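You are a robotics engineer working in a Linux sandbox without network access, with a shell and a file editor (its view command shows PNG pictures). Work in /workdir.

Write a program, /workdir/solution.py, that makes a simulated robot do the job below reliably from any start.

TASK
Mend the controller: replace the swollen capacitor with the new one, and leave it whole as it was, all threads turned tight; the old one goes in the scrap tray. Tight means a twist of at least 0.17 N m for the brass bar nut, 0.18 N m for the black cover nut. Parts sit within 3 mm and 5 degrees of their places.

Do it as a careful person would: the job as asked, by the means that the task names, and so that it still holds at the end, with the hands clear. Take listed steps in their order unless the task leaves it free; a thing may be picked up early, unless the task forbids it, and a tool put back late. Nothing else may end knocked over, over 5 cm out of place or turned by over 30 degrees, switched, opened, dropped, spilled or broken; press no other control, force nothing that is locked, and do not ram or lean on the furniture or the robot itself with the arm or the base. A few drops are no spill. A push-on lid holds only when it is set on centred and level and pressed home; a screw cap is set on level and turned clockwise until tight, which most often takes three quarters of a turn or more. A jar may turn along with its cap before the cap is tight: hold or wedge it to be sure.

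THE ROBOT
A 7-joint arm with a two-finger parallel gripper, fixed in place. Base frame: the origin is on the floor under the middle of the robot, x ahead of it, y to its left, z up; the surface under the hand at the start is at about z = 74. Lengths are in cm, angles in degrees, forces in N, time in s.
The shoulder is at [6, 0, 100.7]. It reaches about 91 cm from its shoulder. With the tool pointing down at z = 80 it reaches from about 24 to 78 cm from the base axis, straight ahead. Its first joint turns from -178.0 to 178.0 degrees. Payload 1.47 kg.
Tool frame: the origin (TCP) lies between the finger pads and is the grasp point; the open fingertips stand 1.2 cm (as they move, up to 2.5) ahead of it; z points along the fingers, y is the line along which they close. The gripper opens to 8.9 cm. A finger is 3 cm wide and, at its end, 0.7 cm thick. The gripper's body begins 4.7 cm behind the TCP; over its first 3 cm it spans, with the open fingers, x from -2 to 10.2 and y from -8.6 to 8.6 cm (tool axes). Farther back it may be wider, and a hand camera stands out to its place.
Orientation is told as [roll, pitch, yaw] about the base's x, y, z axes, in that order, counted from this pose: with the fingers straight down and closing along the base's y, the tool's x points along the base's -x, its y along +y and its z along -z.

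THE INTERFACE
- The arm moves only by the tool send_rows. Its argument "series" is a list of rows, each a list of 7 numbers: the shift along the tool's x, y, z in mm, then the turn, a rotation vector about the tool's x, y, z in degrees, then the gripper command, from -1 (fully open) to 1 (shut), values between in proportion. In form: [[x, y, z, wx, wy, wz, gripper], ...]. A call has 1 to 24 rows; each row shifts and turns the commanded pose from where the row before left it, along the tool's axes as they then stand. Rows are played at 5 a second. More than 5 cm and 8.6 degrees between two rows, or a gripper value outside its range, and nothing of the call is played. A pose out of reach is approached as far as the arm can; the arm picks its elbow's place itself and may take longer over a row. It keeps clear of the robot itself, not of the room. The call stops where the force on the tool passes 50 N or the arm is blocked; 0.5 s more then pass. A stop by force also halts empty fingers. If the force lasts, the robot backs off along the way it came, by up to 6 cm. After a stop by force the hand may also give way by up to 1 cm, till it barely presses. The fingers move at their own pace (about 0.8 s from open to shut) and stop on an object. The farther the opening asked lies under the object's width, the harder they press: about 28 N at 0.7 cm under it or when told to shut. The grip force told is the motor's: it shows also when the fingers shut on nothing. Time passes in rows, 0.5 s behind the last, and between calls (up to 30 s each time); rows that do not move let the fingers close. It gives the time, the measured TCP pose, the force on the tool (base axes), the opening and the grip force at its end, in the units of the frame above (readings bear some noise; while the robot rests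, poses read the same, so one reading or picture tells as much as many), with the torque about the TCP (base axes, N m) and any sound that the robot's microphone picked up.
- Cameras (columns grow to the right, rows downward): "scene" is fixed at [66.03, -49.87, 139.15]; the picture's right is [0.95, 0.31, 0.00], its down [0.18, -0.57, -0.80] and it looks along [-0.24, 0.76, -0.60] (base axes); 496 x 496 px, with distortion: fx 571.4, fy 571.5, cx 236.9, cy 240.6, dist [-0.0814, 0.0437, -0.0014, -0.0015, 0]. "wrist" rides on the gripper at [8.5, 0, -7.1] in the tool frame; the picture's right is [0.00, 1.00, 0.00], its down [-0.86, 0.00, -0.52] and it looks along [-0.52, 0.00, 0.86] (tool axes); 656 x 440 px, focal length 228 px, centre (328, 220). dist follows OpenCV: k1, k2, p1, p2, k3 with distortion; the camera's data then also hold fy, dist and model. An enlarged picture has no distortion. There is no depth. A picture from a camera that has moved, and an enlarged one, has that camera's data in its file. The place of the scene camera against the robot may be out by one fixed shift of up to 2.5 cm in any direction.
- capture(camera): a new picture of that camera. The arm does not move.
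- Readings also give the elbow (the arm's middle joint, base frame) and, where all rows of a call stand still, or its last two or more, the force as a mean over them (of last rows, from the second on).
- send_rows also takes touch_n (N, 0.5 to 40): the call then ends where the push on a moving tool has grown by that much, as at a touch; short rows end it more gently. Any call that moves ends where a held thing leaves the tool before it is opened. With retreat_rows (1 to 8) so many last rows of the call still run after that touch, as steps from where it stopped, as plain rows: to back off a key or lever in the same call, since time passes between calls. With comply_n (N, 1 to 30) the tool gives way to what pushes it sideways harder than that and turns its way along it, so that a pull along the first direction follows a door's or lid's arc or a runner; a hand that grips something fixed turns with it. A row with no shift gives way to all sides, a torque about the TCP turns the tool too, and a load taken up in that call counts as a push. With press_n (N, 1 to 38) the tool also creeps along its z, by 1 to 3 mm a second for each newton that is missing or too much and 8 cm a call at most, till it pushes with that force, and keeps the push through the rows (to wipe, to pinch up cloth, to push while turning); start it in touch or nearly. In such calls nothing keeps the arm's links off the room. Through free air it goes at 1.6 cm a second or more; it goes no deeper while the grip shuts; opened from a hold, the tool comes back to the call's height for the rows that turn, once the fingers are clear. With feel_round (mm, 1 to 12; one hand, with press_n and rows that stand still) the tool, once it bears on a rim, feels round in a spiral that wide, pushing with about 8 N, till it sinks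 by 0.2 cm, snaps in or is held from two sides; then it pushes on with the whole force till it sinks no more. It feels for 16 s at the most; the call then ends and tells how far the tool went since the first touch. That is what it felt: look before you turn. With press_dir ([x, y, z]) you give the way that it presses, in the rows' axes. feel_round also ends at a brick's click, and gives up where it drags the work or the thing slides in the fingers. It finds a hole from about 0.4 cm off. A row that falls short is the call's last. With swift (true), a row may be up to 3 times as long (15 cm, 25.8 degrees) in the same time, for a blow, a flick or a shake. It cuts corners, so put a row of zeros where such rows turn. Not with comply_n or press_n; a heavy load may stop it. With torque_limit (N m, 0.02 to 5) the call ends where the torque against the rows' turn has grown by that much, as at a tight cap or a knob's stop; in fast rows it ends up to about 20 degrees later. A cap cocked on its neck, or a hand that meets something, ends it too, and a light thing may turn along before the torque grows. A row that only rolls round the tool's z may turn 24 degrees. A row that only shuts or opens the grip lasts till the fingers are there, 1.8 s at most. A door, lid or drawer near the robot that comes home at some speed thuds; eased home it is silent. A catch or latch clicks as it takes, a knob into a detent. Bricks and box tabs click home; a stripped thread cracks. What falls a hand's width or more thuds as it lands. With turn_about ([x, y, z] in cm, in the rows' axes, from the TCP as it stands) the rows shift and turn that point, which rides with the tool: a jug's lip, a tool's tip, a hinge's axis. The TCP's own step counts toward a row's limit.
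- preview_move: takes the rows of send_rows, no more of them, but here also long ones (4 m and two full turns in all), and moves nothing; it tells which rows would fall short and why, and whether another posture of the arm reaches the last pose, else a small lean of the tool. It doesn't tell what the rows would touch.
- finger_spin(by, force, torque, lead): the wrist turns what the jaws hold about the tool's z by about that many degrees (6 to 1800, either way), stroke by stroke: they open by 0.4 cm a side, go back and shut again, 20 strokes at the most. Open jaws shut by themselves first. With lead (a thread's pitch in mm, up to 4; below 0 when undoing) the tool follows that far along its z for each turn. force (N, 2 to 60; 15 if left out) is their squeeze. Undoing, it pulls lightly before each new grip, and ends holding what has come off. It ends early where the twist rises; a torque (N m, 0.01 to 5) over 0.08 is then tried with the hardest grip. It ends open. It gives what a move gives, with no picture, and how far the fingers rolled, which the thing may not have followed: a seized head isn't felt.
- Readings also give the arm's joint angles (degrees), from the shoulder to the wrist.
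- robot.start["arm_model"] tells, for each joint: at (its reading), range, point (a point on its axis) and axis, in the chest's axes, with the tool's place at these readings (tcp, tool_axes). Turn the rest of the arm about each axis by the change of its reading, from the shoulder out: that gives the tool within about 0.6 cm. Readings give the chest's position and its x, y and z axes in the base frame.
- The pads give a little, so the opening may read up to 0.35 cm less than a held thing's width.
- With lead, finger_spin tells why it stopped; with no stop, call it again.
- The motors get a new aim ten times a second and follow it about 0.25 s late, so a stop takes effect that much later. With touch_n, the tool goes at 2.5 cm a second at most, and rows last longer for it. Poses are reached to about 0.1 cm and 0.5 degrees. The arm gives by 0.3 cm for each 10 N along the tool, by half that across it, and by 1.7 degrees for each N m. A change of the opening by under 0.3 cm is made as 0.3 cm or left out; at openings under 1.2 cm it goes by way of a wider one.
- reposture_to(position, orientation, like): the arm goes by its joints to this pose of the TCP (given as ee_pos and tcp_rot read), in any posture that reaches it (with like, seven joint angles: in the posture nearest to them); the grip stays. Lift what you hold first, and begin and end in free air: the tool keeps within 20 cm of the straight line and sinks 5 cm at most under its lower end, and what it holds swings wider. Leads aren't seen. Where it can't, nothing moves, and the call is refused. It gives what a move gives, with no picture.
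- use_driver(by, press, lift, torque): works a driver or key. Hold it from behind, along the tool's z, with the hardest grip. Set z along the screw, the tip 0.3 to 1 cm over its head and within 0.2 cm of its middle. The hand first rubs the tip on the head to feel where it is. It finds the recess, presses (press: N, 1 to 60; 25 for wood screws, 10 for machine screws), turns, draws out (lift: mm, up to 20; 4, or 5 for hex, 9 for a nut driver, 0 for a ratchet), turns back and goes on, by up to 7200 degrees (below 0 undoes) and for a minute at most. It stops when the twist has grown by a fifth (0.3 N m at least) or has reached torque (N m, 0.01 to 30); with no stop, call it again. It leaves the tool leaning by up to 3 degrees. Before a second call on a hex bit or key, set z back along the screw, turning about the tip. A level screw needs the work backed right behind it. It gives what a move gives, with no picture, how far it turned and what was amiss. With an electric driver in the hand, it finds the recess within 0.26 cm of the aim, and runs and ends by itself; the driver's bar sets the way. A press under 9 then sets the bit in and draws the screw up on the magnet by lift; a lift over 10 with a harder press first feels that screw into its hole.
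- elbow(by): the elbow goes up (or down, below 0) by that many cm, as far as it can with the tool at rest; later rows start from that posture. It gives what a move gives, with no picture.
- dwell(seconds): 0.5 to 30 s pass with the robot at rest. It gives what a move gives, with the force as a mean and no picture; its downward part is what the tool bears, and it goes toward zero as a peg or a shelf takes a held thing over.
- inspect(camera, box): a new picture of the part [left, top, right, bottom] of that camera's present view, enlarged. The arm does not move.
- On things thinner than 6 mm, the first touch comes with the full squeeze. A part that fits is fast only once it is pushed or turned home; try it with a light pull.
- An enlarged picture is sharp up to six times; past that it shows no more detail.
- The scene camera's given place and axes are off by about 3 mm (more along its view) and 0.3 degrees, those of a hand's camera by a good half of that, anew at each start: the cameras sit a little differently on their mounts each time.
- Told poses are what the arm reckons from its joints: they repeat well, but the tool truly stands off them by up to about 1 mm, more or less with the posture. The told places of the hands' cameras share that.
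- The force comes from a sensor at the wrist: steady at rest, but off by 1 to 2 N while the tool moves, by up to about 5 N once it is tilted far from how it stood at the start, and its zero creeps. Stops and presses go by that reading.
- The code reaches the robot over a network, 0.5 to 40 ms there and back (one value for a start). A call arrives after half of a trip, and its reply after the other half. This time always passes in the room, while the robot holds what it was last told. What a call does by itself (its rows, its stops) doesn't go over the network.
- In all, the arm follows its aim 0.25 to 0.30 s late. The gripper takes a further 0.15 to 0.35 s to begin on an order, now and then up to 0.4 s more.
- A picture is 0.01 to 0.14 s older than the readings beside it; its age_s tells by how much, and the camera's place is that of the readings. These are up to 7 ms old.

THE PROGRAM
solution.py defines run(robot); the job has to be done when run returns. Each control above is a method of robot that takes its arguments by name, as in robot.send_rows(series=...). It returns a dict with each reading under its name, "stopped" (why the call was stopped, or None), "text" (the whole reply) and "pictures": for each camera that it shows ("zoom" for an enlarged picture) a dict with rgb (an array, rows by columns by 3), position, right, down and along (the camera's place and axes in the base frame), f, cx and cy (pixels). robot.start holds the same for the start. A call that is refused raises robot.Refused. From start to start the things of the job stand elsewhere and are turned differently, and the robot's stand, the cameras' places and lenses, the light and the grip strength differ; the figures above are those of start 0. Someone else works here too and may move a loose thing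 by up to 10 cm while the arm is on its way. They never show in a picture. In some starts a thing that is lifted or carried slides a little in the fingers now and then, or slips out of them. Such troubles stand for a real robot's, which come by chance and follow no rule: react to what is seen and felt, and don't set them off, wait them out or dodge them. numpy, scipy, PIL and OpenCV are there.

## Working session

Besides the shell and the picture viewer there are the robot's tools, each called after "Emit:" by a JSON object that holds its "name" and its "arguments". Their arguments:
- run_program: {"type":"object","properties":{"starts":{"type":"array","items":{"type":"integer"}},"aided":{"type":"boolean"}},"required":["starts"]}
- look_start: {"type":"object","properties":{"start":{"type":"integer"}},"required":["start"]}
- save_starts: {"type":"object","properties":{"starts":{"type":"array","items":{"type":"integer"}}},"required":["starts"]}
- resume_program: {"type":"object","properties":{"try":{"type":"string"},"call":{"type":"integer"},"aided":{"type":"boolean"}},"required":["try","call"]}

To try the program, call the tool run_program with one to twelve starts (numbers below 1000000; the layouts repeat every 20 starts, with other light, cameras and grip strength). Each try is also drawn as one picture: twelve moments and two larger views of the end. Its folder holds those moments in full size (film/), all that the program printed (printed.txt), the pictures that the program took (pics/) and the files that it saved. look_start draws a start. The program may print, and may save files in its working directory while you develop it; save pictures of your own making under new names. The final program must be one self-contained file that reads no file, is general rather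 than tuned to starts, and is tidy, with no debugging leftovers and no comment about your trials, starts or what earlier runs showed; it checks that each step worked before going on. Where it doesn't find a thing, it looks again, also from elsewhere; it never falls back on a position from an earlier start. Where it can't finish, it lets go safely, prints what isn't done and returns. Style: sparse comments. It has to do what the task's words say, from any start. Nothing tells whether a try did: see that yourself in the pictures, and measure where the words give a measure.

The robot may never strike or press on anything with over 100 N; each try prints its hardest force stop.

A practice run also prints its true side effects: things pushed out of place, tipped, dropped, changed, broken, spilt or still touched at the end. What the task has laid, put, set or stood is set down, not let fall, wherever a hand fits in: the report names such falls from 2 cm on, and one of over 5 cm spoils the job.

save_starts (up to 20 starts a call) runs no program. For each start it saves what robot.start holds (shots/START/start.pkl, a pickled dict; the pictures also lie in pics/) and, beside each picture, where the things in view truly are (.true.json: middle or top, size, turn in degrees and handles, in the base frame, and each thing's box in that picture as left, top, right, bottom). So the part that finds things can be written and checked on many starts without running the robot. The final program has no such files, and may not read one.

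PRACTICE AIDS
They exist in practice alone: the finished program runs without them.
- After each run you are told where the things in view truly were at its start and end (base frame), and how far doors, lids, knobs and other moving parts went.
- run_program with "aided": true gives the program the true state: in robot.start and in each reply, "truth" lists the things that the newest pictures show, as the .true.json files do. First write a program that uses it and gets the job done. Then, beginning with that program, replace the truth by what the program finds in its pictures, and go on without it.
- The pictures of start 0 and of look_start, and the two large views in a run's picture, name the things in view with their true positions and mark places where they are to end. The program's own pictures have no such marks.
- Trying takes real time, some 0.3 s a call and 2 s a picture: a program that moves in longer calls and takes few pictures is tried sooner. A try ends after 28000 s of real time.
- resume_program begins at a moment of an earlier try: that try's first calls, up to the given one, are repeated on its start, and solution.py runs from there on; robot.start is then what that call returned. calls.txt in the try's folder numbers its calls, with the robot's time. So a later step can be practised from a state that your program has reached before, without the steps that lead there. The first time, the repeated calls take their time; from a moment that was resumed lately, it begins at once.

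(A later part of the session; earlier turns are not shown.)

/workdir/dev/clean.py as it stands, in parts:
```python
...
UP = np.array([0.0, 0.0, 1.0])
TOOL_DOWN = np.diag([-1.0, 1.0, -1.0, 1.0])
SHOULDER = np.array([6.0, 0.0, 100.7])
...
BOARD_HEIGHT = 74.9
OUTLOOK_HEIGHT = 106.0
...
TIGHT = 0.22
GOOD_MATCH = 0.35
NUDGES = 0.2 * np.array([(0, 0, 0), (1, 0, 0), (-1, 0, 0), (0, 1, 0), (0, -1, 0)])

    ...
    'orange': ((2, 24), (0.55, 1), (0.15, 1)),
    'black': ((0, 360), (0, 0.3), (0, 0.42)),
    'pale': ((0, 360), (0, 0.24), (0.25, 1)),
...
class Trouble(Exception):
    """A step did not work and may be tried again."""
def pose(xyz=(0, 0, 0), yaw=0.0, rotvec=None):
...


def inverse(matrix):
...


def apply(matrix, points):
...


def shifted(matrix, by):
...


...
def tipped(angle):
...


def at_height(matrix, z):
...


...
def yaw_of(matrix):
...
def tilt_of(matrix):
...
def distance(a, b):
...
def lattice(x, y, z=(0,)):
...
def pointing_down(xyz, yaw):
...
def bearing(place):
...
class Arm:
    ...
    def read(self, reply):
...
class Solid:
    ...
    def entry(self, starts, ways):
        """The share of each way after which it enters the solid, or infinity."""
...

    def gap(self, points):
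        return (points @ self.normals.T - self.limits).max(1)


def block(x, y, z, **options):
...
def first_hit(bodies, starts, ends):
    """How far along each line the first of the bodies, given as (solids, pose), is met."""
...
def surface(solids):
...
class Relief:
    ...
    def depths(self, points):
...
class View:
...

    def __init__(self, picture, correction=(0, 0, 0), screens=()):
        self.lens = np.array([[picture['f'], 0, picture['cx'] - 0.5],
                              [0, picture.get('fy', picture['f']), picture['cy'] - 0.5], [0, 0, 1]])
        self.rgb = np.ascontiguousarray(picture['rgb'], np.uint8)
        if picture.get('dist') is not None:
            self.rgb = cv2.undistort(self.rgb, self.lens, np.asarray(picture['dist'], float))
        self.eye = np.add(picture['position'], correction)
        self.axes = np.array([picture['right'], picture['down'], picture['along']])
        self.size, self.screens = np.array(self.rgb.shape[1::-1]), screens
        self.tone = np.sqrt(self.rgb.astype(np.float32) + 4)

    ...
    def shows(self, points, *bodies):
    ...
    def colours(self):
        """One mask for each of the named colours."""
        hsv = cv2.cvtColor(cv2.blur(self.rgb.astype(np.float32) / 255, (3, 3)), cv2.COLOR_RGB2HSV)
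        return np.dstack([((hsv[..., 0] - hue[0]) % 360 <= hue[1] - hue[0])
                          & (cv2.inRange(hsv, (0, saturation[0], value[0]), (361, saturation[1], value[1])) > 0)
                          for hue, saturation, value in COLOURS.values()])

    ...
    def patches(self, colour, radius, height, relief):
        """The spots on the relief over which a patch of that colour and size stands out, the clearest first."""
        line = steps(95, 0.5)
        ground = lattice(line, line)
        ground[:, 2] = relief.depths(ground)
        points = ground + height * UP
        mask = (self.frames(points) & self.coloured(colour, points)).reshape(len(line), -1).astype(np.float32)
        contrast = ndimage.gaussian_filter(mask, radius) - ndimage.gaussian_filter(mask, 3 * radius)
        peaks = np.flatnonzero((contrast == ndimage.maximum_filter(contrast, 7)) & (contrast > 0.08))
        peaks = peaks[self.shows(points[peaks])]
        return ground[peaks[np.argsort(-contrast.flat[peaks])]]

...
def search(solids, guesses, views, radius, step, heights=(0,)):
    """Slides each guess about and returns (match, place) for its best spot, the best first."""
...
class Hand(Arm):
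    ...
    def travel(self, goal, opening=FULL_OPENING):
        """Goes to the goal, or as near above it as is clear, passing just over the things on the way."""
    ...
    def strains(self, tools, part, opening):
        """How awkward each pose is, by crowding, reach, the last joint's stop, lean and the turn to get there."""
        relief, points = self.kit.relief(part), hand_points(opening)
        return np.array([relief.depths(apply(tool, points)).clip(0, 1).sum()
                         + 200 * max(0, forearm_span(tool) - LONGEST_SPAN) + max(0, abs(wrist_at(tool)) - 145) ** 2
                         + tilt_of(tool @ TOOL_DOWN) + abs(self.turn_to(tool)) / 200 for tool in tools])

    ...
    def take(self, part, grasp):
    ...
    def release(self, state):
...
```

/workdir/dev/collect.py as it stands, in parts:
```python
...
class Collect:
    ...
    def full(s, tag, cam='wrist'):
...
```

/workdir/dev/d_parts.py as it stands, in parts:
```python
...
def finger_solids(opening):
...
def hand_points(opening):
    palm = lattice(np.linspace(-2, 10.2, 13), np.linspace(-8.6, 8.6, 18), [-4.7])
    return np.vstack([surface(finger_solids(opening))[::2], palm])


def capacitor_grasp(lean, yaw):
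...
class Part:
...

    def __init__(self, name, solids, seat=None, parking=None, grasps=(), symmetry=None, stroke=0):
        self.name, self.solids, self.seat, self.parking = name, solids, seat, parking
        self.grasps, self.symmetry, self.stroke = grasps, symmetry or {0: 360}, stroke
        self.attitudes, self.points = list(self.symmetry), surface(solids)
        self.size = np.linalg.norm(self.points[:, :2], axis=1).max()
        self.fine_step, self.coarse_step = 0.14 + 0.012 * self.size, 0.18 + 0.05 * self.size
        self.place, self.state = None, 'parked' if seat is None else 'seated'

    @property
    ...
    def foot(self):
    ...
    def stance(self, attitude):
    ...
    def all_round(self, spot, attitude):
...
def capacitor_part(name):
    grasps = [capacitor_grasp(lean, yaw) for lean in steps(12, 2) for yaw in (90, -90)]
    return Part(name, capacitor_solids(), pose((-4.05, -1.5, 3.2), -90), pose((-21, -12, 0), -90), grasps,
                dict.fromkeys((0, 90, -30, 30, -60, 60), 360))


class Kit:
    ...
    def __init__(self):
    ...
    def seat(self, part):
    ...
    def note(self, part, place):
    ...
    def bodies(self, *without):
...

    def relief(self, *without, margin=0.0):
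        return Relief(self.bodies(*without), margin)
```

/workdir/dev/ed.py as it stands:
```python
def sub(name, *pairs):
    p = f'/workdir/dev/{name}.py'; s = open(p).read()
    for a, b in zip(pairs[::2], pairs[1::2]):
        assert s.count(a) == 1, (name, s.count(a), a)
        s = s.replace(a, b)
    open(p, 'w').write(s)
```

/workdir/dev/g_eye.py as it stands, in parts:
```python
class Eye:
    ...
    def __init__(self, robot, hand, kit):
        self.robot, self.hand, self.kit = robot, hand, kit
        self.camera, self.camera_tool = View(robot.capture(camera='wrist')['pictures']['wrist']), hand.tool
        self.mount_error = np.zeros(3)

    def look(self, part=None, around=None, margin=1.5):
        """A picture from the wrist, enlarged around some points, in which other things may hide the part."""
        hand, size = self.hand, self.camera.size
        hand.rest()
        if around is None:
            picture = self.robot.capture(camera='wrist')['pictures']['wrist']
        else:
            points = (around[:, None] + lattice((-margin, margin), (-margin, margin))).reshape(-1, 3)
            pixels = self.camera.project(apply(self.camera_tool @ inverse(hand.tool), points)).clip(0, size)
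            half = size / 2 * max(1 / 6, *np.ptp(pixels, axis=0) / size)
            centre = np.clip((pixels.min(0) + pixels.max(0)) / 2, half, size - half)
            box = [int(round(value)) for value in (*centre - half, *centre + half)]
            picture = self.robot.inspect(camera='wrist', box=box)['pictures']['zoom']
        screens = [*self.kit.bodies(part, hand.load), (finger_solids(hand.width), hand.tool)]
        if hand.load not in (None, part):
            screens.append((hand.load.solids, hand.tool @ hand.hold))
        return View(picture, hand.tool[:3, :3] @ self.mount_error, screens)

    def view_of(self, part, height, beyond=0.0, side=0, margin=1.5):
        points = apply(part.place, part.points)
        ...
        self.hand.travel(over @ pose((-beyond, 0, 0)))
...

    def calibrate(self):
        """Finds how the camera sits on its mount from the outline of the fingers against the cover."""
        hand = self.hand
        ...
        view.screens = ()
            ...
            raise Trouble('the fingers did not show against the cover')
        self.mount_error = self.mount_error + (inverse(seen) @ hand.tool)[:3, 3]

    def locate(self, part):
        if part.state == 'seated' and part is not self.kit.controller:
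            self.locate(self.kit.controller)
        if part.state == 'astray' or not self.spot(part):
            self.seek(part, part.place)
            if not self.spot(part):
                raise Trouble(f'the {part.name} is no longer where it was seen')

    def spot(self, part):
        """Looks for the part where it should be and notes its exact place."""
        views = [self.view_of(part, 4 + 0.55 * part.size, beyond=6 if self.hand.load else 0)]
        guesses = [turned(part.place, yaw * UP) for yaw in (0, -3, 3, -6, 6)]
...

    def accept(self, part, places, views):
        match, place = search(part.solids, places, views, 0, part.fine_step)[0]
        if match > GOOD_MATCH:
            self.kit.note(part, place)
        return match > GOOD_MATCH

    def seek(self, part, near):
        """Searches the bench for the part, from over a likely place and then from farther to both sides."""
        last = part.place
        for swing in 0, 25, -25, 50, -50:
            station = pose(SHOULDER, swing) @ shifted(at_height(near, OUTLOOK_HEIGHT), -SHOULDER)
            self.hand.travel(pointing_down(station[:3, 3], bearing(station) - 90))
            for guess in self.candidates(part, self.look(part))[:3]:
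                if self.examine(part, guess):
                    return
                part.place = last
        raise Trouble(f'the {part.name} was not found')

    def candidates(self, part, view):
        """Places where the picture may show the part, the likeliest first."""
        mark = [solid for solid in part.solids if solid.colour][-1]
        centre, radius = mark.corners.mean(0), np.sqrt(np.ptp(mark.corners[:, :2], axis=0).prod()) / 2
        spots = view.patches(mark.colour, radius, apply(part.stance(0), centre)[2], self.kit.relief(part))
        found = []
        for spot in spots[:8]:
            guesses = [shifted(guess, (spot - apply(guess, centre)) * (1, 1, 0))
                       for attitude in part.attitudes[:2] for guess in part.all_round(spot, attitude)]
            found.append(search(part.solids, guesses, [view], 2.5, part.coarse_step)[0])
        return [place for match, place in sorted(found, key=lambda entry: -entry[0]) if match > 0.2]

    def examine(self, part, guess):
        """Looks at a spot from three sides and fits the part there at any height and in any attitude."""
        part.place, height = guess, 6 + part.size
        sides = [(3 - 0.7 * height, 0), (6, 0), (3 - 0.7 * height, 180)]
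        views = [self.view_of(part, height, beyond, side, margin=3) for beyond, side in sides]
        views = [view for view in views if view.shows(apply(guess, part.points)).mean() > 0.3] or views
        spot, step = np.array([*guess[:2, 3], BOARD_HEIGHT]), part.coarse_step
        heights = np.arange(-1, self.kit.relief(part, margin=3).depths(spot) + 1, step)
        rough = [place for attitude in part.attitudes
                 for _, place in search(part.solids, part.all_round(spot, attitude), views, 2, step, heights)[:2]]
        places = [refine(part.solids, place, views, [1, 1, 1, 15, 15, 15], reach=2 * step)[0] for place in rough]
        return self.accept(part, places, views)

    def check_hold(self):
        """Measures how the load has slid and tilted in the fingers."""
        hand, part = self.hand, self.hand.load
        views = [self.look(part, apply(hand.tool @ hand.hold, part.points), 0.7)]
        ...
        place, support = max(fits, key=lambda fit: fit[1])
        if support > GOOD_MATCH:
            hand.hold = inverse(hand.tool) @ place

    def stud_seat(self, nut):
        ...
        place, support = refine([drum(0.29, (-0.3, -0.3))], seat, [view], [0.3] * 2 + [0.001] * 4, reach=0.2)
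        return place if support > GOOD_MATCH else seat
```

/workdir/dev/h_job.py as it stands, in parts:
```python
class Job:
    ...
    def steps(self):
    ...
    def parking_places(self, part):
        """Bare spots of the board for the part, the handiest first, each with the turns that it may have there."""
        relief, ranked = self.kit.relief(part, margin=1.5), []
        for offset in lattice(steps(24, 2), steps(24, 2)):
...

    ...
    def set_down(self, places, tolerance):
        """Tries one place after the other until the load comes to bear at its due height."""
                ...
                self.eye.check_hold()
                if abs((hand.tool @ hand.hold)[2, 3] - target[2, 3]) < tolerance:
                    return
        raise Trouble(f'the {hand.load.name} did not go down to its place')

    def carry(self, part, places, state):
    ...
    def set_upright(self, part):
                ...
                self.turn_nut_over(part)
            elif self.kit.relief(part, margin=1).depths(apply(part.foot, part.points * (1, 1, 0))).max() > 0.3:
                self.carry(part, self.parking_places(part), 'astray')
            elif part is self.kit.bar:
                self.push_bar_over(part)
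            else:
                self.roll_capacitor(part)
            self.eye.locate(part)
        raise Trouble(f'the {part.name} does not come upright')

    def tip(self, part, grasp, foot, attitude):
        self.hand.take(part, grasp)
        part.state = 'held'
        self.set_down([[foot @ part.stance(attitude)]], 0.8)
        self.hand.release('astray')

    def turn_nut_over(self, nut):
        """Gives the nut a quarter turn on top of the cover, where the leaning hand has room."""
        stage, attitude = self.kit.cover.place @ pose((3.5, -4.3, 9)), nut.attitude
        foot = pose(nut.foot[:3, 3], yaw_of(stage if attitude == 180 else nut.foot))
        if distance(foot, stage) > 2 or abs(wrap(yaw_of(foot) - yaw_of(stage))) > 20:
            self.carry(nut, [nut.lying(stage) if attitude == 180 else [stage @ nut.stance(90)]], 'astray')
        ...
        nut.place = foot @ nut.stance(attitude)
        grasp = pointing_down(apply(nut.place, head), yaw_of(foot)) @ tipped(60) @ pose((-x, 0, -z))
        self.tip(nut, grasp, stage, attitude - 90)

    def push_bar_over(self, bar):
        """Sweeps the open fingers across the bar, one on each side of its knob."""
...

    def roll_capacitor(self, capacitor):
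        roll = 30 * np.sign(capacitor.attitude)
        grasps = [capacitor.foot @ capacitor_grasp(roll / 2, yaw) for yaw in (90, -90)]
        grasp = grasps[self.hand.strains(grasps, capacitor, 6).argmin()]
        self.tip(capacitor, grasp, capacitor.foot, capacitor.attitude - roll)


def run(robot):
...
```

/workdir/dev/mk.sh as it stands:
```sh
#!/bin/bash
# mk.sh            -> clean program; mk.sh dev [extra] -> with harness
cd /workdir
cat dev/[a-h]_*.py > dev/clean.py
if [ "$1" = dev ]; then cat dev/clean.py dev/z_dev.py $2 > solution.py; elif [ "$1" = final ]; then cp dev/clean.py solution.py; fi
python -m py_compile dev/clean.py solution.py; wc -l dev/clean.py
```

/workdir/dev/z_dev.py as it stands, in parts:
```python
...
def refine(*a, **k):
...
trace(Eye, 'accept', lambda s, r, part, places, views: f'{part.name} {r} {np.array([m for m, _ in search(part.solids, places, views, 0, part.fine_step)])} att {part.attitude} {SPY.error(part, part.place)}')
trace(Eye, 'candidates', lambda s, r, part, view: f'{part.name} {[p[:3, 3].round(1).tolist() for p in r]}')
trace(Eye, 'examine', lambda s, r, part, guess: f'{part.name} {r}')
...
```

View /tmp/m1.png

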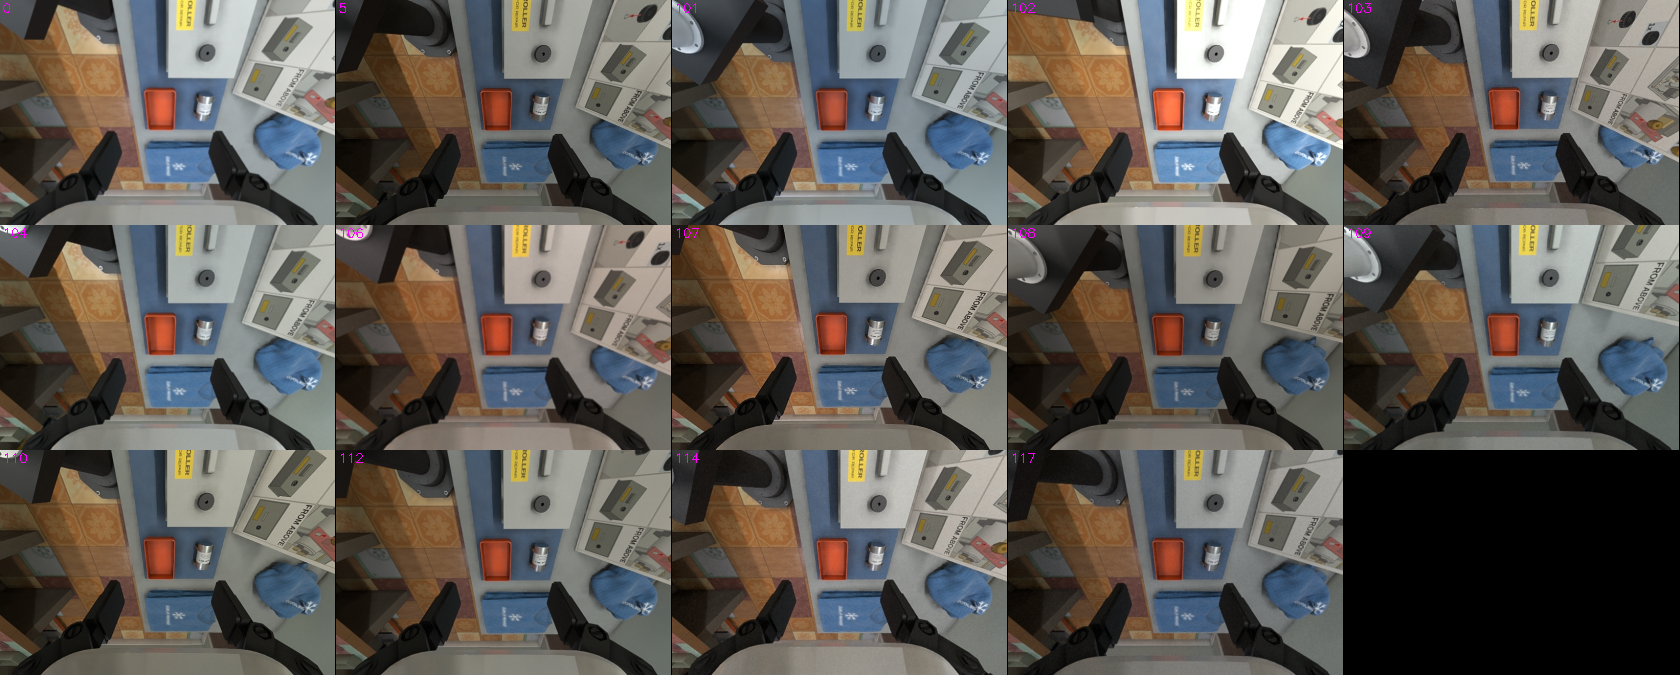

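```bash
cd /workdir && cat > /tmp/e1.py <<'EOF'
exec(open('dev/ed.py').read())
sub('a_head', "GOOD_MATCH = 0.35\n", "GOOD_SUPPORT = 0.35\n",
 "'black': ((0, 360), (0, 0.3), (0, 0.42)),", "'black': ((0, 360), (0, 0.25), (0, 0.42)),")
sub('c_shape', '''
    def gap(self, points):
        return (points @ self.normals.T - self.limits).max(1)
''', '')
sub('d_parts', '''    return np.vstack([surface(finger_solids(opening))[::2], palm])
''', '''    knuckles = lattice((-1.5, 0, 1.5), (-opening / 2 - 2.6, opening / 2 + 2.6), [-1])
    links = np.linspace(knuckles, lattice((-1.5, 0, 1.5), (-7.4, 7.4), [-4.7]), 6)
    return np.vstack([surface(finger_solids(opening))[::2], *links, palm])
''',
 "seat=None, parking=None, grasps=(), symmetry=None, stroke=0):", "seat=None, parking=None, grasps=(), symmetry=None, stroke=0):",
 '''0.18 + 0.05 * self.size
''', '''0.18 + 0.05 * self.size
        self.good_match = 0.45 if self.size > 10 else 0.6
''',
 "steps(12, 2) for yaw in (90, -90)]", "steps(24, 3) for yaw in (90, -90)]",
 '''pose((-4.05, -1.5, 3.2), -90), pose((-21, -12, 0), -90), grasps,
                dict''', '''pose((-4.05, -1.5, 3.2), -90), None, grasps,
                dict''',
 '''    def relief(self, *without''', '''    def has_room(self, part, points):
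        """Tells for each point whether it lies over the bench and outside the other things."""
        if self.leaflet.place is None:
            return np.full(len(points), True)
        over_bench = np.all(abs(apply(inverse(self.leaflet.place), points)[:, :2] + (0, 4)) < (44, 18), axis=1)
        return over_bench & np.isinf(first_hit(self.bodies(part), points, points))

    def relief(self, *without''')
sub('e_view', "def __init__(self, picture, correction=(0, 0, 0), screens=()):", "def __init__(self, picture, correction=(0, 0, 0), gains=1.0, screens=()):",
 "self.size, self.screens = np.array(self.rgb.shape[1::-1]), screens", "self.size, self.gains, self.screens = np.array(self.rgb.shape[1::-1]), gains, screens",
 "cv2.blur(self.rgb.astype(np.float32) / 255, (3, 3))", "cv2.blur(np.float32(self.rgb * self.gains / 255).clip(0, 1), (3, 3))",
 '''        peaks = peaks[self.shows(points[peaks])]
''', '')
sub('f_hand', "+ tilt_of(tool @ TOOL_DOWN) + abs", "+ tilt_of(tool @ TOOL_DOWN) ** 2 / 8 + abs")
sub('g_eye', "self.mount_error = np.zeros(3)", "self.mount_error, self.gains = np.zeros(3), 1.0",
 "self.mount_error, screens)", "self.mount_error, self.gains, screens)",
 '''"""Finds how the camera sits on its mount from the outline of the fingers against the cover."""''',
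 '''"""Finds the camera's colour cast and its seat on the mount from the fingers against the grey cover."""''',
 '''(inverse(seen) @ hand.tool)[:3, 3]
''', '''(inverse(seen) @ hand.tool)[:3, 3]
        self.gains = 155 / np.percentile(view.rgb, 60, axis=(0, 1))
''',
 '''        if part.state == 'astray' or not self.spot(part):
            self.seek(part, part.place)
            if not self.spot(part):
                raise Trouble(f'the {part.name} is no longer where it was seen')
''', '''        if part.state == 'astray' or not self.spot(part):
            self.seek(part, part.place)
            if not self.spot(part):
                self.seek(part, part.place)
''',
 "views = [self.view_of(part, 4 + 0.55 * part.size, beyond=6 if self.hand.load else 0)]",
 "views = [self.view_of(part, 4 + 0.55 * part.size, (12 if self.hand.load else 8.5) - 0.62 * part.size)]",
 "def view_of(self, part, height, beyond=0.0, side=0, margin=1.5):", "def view_of(self, part, height, beyond, side=0, margin=1.5):",
 '''        if match > GOOD_MATCH:
            self.kit.note(part, place)
        return match > GOOD_MATCH
''', '''        found = match > part.good_match and self.kit.has_room(part, place[None, :3, 3]).all()
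        if found:
            self.kit.note(part, place)
        return found
''',
 "if support > GOOD_MATCH:", "if support > GOOD_SUPPORT:", "if support > GOOD_MATCH else", "if support > GOOD_SUPPORT else")
EOF
python /tmp/e1.py; grep -n "gap(" dev/*.py | head
```

```text
dev/clean.py:247:    def gap(self, points):
```

```bash
cd /workdir && cat > /tmp/e2.py <<'EOF'
exec(open('dev/ed.py').read())
s=open('dev/g_eye.py').read()
a=s.index("    def seek(self"); b=s.index("    def check_hold(self")
s=s[:a]+'''    def seek(self, part, near):
        """Searches for the part from above, first around a likely place and then farther to both sides."""
        bench, last = self.kit.leaflet.place, part.place
        if bench is None:
            others = [pose(SHOULDER, swing) @ shifted(near, -SHOULDER) for swing in (25, -25, 50, -50)]
        else:
            others = sorted((bench @ pose((x, -4, 0)) for x in (-26, 0, 24)), key=partial(distance, near))
        for station in near, *others:
            station = at_height(station, BOARD_HEIGHT)
            self.hand.travel(pointing_down((*station[:2, 3], OUTLOOK_HEIGHT), bearing(station) - 90))
            view = self.look(part, station[None, :3, 3], 14 + part.size)
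            for guess in self.candidates(part, view, station[:3, 3] + lattice(steps(5, 5), steps(5, 5)))[:3]:
                if self.examine(part, guess):
                    return
                part.place = last
        raise Trouble(f'the {part.name} was not found')

    def candidates(self, part, view, spots=()):
        """Places where the picture may show the part, at patches of its colour or at given spots, the best first."""
        mark, relief = [solid for solid in part.solids if solid.colour][-1], self.kit.relief(part)
        centre, radius = mark.corners.mean(0), np.sqrt(np.ptp(mark.corners[:, :2], axis=0).prod()) / 2
        height = apply(part.stance(0), centre)[2]
        patches = view.patches(mark.colour, radius, height, relief)
        found, places = [], []
        for spot in [*patches[self.kit.has_room(part, patches + height * UP)][:8], *spots]:
            spot = spot + relief.depths(spot) * UP
            guesses = [shifted(guess, (spot - apply(guess, centre)) * (1, 1, 0))
                       for attitude in part.attitudes[:2] for guess in part.all_round(spot, attitude)]
            found.append(search(part.solids, guesses, [view], 2.5, part.coarse_step)[0])
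        for match, place in sorted(found, key=lambda entry: -entry[0]):
            if match > 0.2 and all(distance(place, other) > 2 for other in places):
                places.append(place)
        return places

    def examine(self, part, guess):
        """Looks at a spot from three sides and fits the part there at any height and in any attitude."""
        part.place, height, step = guess, 6 + part.size, part.coarse_step
        sides = [(3 - 0.7 * height, 0), (6, 0), (3 - 0.7 * height, 180)]
        views = [self.view_of(part, height, beyond, side, margin=3) for beyond, side in sides]
        views = [view for view in views if view.shows(apply(guess, part.points)).mean() > 0.3] or views
        spot, radius = part.foot[:3, 3], 1.5 + 0.3 * part.size
        heights = np.arange(BOARD_HEIGHT - 1 - spot[2], self.kit.relief(part, margin=3).depths(spot) + 1, step)
        rough = [place for attitude in part.attitudes
                 for _, place in search(part.solids, part.all_round(spot, attitude), views, radius, step, heights)[:2]]
        places = [refine(part.solids, place, views, [1, 1, 1, 15, 15, 15], reach=2 * step)[0] for place in rough]
        return self.accept(part, places, views)

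'''+s[b:]
open('dev/g_eye.py','w').write(s)
sub('h_job', '''        """Bare spots of the board for the part, the handiest first, each with the turns that it may have there."""
''', '''        """Spots to leave the part at, the handiest first, each with the turns that it may have there."""
        if part.parking is None:
            home = self.kit.cradle.place if part is self.kit.new else self.kit.seat(part)
            return [[home @ tipped(part.attitude - 30 * np.sign(part.attitude))]]
''',
'''                if abs((hand.tool @ hand.hold)[2, 3] - target[2, 3]) < tolerance:
                    return
''', '''                place = hand.tool @ hand.hold
                if abs(place[2, 3] - target[2, 3]) < tolerance:
                    hand.hold = inverse(hand.tool) @ at_height(place, target[2, 3])
                    return
''',
'''            elif self.kit.relief(part, margin=1).depths(apply(part.foot, part.points * (1, 1, 0))).max() > 0.3:
                self.carry(part, self.parking_places(part), 'astray')
            elif part is self.kit.bar:
                self.push_bar_over(part)
            else:
                self.roll_capacitor(part)
''', '''            elif part is self.kit.bar and distance(part.place, self.parking_places(part)[0][0]) < 4:
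                self.push_bar_over(part)
            else:
                self.carry(part, self.parking_places(part), 'astray')
''',
'''    def tip(self, part, grasp, foot, attitude):
        self.hand.take(part, grasp)
        part.state = 'held'
        self.set_down([[foot @ part.stance(attitude)]], 0.8)
        self.hand.release('astray')

''', '',
'''        foot = pose(nut.foot[:3, 3], yaw_of(stage if attitude == 180 else nut.foot))
        if distance(foot, stage) > 2 or''', '''        foot = pose((*nut.place[:2, 3], stage[2, 3]), yaw_of(stage if attitude == 180 else nut.foot))
        if distance(foot, stage) > 2 or''',
'''        grasp = pointing_down(apply(nut.place, head), yaw_of(foot)) @ tipped(60) @ pose((-x, 0, -z))
        self.tip(nut, grasp, stage, attitude - 90)
''', '''        self.hand.take(nut, pointing_down(apply(nut.place, head), yaw_of(foot)) @ tipped(60) @ pose((-x, 0, -z)))
        nut.state = 'held'
        self.set_down([[stage @ nut.stance(attitude - 90)]], 0.8)
        self.hand.release('astray')
''',
'''
    def roll_capacitor(self, capacitor):
        roll = 30 * np.sign(capacitor.attitude)
        grasps = [capacitor.foot @ capacitor_grasp(roll / 2, yaw) for yaw in (90, -90)]
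        grasp = grasps[self.hand.strains(grasps, capacitor, 6).argmin()]
        self.tip(capacitor, grasp, capacitor.foot, capacitor.attitude - roll)
''', '')
sub('z_dev', "lambda s, r, part, view: f'{part.name} {[p[:3, 3].round(1).tolist() for p in r]}')", "lambda s, r, part, view, *a: f'{part.name} {[apply(inverse(s.kit.chassis.place if s.kit.chassis.place is not None else np.eye(4)), p[:3, 3]).round(1).tolist() for p in r[:3]]}')")
EOF
python /tmp/e2.py; dev/mk.sh dev dev/x_drop.py
```

```text
1107 dev/clean.py
```

Emit:
{"name": "run_program", "arguments": {"starts": [101,102,103,106,108,109], "aided": true}}

```text
start 101: the program ran to its end; ended at 1625 s after 844 calls; force stops 0; side effects: none; picture: runs/025_start101/film.png
truly, at the start (base frame, cm): new capacitor middle [59.6, 29.4, 77.5], turned 51.0 degrees; controller cover middle [38.8, 40.4, 81.1], turned -39.0 degrees; black cover nut middle [43.1, 36.9, 85.5], turned -39.0 degrees; scrap tray top [51.3, 16.8, 75.3], turned -39.0 degrees; scrap tray middle [51.3, 16.8, 76.6], turned -39.0 degrees
truly, at the end (base frame, cm): new capacitor middle [59.6, 29.4, 77.5], turned 51.0 degrees; red clamp bar middle [30.2, 37.0, 79.7], turned -86.0 degrees; controller cover middle [19.8, 58.3, 80.5], turned -39.0 degrees; brass bar nut middle [34.9, 27.4, 75.7], turned 0.0 degrees; black cover nut middle [49.9, 29.4, 75.9], turned 116.0 degrees; swollen capacitor middle [35.2, 41.3, 78.1], turned 51.0 degrees; scrap tray top [51.3, 16.8, 75.3], turned -39.0 degrees; scrap tray middle [51.3, 16.8, 76.6], turned -39.0 degrees; controller chassis middle [38.7, 40.4, 80.1], turned -39.0 degrees; folded work shirt middle [82.6, 4.9, 76.9], turned -38.0 degrees; blue kit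 board middle [36.1, 38.7, 76.0], turned -39.0 degrees; folded work shirt middle [83.3, 6.5, 74.9], turned -40.0 degrees
While taking off the cover: the cover slipped out.
While taking off the cover: the fingers missed the cover.
While taking off the clamp bar: the clamp bar slipped out.
While taking off the clamp bar: the clamp bar was not found.
While taking off the clamp bar: the clamp bar was not found.
While taking off the clamp bar: the clamp bar was not found.
While taking off the clamp bar: the clamp bar was not found.
Not done: taking off the clamp bar, scrapping the swollen capacitor, fitting the new capacitor, fitting the clamp bar, fitting the bar nut, fitting the cover, fitting the cover nut.
time 1624.8 calls 844 cpu 361

start 102: the program ran to its end; ended at 1643 s after 961 calls; force stops 0; side effects: none; picture: runs/025_start102/film.png
truly, at the start (base frame, cm): new capacitor middle [56.8, -33.2, 77.5], turned 7.0 degrees; controller cover middle [49.6, -10.8, 81.1], turned -83.0 degrees; black cover nut middle [50.2, -16.3, 85.5], turned -83.0 degrees; scrap tray top [42.0, -36.4, 75.3], turned -83.0 degrees; scrap tray middle [42.0, -36.4, 76.6], turned -83.0 degrees; blue kit board middle [46.5, -10.2, 76.0], turned -83.0 degrees; controller chassis middle [49.6, -10.8, 80.1], turned -83.0 degrees
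truly, at the end (base frame, cm): new capacitor middle [56.8, -33.2, 77.5], turned 7.0 degrees; red clamp bar middle [47.8, -8.8, 81.4], turned -83.0 degrees; controller cover middle [48.6, 15.3, 80.5], turned -83.0 degrees; brass bar nut middle [44.7, 11.4, 84.7], turned -98.0 degrees; black cover nut middle [49.8, -26.4, 75.9], turned 18.0 degrees; swollen capacitor middle [47.7, -7.6, 78.1], turned 7.0 degrees; scrap tray top [42.0, -36.4, 75.3], turned -83.0 degrees; controller chassis middle [49.6, -10.8, 80.1], turned -83.0 degrees; blue kit board middle [46.5, -10.1, 76.0], turned -83.0 degrees
While taking off the cover nut: the cover nut slipped out.
While taking off the bar nut: the bar nut was not found.
While taking off the bar nut: the bar nut slipped out.
While taking off the bar nut: the hand met something.
While taking off the bar nut: the bar nut was not found.
While taking off the bar nut: the fingers missed the bar nut.
Not done: taking off the bar nut, taking off the clamp bar, scrapping the swollen capacitor, fitting the new capacitor, fitting the clamp bar, fitting the bar nut, fitting the cover, fitting the cover nut.
time 1642.5 calls 961 cpu 234

start 103: the program ran to its end; ended at 1633 s after 925 calls; force stops 0; side effects: none; picture: runs/025_start103/film.png
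truly, at the start (base frame, cm): new capacitor middle [64.7, 23.0, 77.5], turned 42.0 degrees; controller cover middle [45.9, 37.2, 81.1], turned -48.0 degrees; black cover nut middle [49.6, 33.1, 85.5], turned -48.0 degrees; scrap tray top [54.5, 11.9, 75.3], turned -48.0 degrees; controller chassis middle [45.9, 37.2, 80.1], turned -48.0 degrees; blue kit board middle [43.0, 35.9, 76.0], turned -48.0 degrees; scrap tray middle [54.5, 11.9, 76.6], turned -48.0 degrees; controller leaflet middle [66.2, 49.3, 87.3], turned -47.0 degrees
truly, at the end (base frame, cm): new capacitor middle [64.7, 23.0, 77.5], turned 42.0 degrees; red clamp bar middle [43.5, 37.9, 81.4], turned -48.0 degrees; controller cover middle [30.1, 58.0, 80.5], turned -48.0 degrees; brass bar nut middle [29.2, 52.6, 84.7], turned -70.0 degrees; black cover nut middle [55.2, 24.7, 75.9], turned 102.0 degrees; swollen capacitor middle [42.6, 38.8, 78.1], turned 42.0 degrees; scrap tray top [54.5, 11.9, 75.3], turned -48.0 degrees; scrap tray middle [54.5, 11.9, 76.6], turned -48.0 degrees; controller leaflet middle [66.2, 49.3, 87.3], turned -47.0 degrees; folded work shirt middle [83.5, -4.9, 76.9], turned -47.0 degrees; controller chassis middle [46.0, 37.2, 80.1], turned -48.0 degrees; folded work shirt middle [84.4, -3.4, 74.9], turned -49.0 degrees; blue kit board middle [43.0, 35.9, 76.0], turned -48.0 degrees
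While taking off the cover: the cover slipped out.
While taking off the bar nut: the bar nut slipped out.
While taking off the bar nut: the fingers missed the bar nut.
While taking off the bar nut: the fingers missed the bar nut.
While taking off the bar nut: the bar nut was not found.
While taking off the bar nut: the bar nut was not found.
Not done: taking off the bar nut, taking off the clamp bar, scrapping the swollen capacitor, fitting the new capacitor, fitting the clamp bar, fitting the bar nut, fitting the cover, fitting the cover nut.
time 1632.6 calls 925 cpu 239

start 106: the program ran to its end; ended at 827 s after 456 calls; force stops 0; side effects: none; picture: runs/025_start106/film.png
truly, at the start (base frame, cm): new capacitor middle [65.2, 9.4, 77.5], turned 42.0 degrees; controller cover middle [46.5, 23.7, 81.1], turned -48.0 degrees; black cover nut middle [50.1, 19.6, 85.5], turned -48.0 degrees; scrap tray top [54.9, -1.6, 75.3], turned -48.0 degrees; scrap tray middle [54.9, -1.6, 76.6], turned -48.0 degrees; blue kit board middle [43.6, 22.5, 76.0], turned -48.0 degrees; controller chassis middle [46.5, 23.7, 80.1], turned -48.0 degrees
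truly, at the end (base frame, cm): new capacitor middle [65.2, 9.4, 77.5], turned 42.0 degrees; red clamp bar middle [38.6, 23.9, 77.3], turned 112.0 degrees; controller cover middle [30.9, 44.5, 80.5], turned -49.0 degrees; brass bar nut middle [40.4, 11.4, 75.7], turned -10.0 degrees; black cover nut middle [55.8, 11.0, 75.9], turned 103.0 degrees; swollen capacitor middle [43.1, 25.2, 78.1], turned 42.0 degrees; scrap tray top [54.9, -1.6, 75.3], turned -48.0 degrees; controller chassis middle [46.5, 23.6, 80.1], turned -48.0 degrees; blue kit board middle [43.6, 22.4, 76.0], turned -48.0 degrees; controller leaflet middle [68.6, 38.8, 87.3], turned -48.0 degrees; scrap tray middle [54.9, -1.6, 76.6], turned -48.0 degrees
While taking off the cover: the cover slipped out.
While taking off the clamp bar: the clamp bar slipped out.
While taking off the clamp bar: the fingers missed the clamp bar.
While taking off the clamp bar: the hand met something.
While taking off the clamp bar: the hand met something.
While taking off the clamp bar: the hand met something.
Not done: taking off the clamp bar, scrapping the swollen capacitor, fitting the new capacitor, fitting the clamp bar, fitting the bar nut, fitting the cover, fitting the cover nut.
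time 827.5 calls 456 cpu 126

start 108: the program ran to its end; ended at 2540 s after 1489 calls; force stops 0; side effects: old capacitor was dropped, not set down; picture: runs/025_start108/film.png
truly, at the start (base frame, cm): new capacitor middle [58.7, 27.7, 77.5], turned 49.0 degrees; controller cover middle [38.2, 39.4, 81.1], turned -41.0 degrees; black cover nut middle [42.4, 35.8, 85.5], turned -41.0 degrees; scrap tray top [50.0, 15.5, 75.3], turned -41.0 degrees
truly, at the end (base frame, cm): controller cover middle [38.2, 39.4, 81.1], turned -41.0 degrees; black cover nut middle [42.4, 35.7, 85.5], turned -71.0 degrees; swollen capacitor middle [49.9, 15.7, 77.6], turned 50.0 degrees; scrap tray top [50.0, 15.5, 75.3], turned -40.0 degrees; controller chassis middle [38.2, 39.3, 80.1], turned -41.0 degrees; scrap tray middle [50.0, 15.5, 76.6], turned -40.0 degrees; blue kit board middle [35.5, 37.8, 76.0], turned -41.0 degrees; controller leaflet middle [54.7, 62.0, 87.3], turned -31.0 degrees
While scrapping the swollen capacitor: the swollen capacitor slipped out.
While scrapping the swollen capacitor: the hand met something.
While fitting the new capacitor: the new capacitor slipped out.
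While fitting the clamp bar: the clamp bar slipped out.
While fitting the bar nut: the bar nut slipped out.
While fitting the bar nut: the fingers missed the bar nut.
While fitting the bar nut: the fingers missed the bar nut.
While fitting the bar nut: the fingers missed the bar nut.
While fitting the cover: the cover slipped out.
The controller is mended.
time 2540.3 calls 1489 cpu 417

start 109: the program ran to its end; ended at 1973 s after 1091 calls; force stops 0; side effects: none; picture: runs/025_start109/film.png
truly, at the start (base frame, cm): new capacitor middle [57.8, 29.1, 77.5], turned 51.0 degrees; controller cover middle [37.0, 40.1, 81.1], turned -39.0 degrees; black cover nut middle [41.3, 36.7, 85.5], turned -39.0 degrees; scrap tray top [49.5, 16.6, 75.3], turned -39.0 degrees; blue kit board middle [34.4, 38.4, 76.0], turned -39.0 degrees; controller chassis middle [37.0, 40.1, 80.1], turned -39.0 degrees
truly, at the end (base frame, cm): new capacitor middle [33.4, 41.1, 78.1], turned 51.0 degrees; red clamp bar middle [34.3, 40.3, 81.4], turned 141.0 degrees; controller cover middle [18.0, 57.9, 80.5], turned -39.0 degrees; brass bar nut middle [28.9, 32.6, 76.2], turned 37.0 degrees; black cover nut middle [48.1, 29.1, 75.9], turned 84.0 degrees; swollen capacitor middle [49.4, 16.8, 77.6], turned 51.0 degrees; scrap tray top [49.5, 16.6, 75.3], turned -39.0 degrees; controller leaflet middle [46.4, 63.8, 87.3], turned -39.0 degrees; controller chassis middle [37.0, 40.1, 80.1], turned -39.0 degrees; blue kit board middle [34.4, 38.4, 76.0], turned -39.0 degrees; short return bend middle [2.3, 84.2, 76.7], turned -39.0 degrees; short return bend middle [5.7, 88.5, 76.7], turned -39.0 degrees
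While taking off the cover nut: the cover nut slipped out.
While fitting the new capacitor: the new capacitor slipped out.
While fitting the clamp bar: the clamp bar slipped out.
While fitting the bar nut: the fingers missed the bar nut.
While fitting the bar nut: the bar nut was not found.
While fitting the bar nut: the bar nut has tipped over.
While fitting the bar nut: the fingers missed the bar nut.
While fitting the bar nut: the fingers missed the bar nut.
Not done: fitting the bar nut, fitting the cover, fitting the cover nut.
time 1972.6 calls 1091 cpu 321
```

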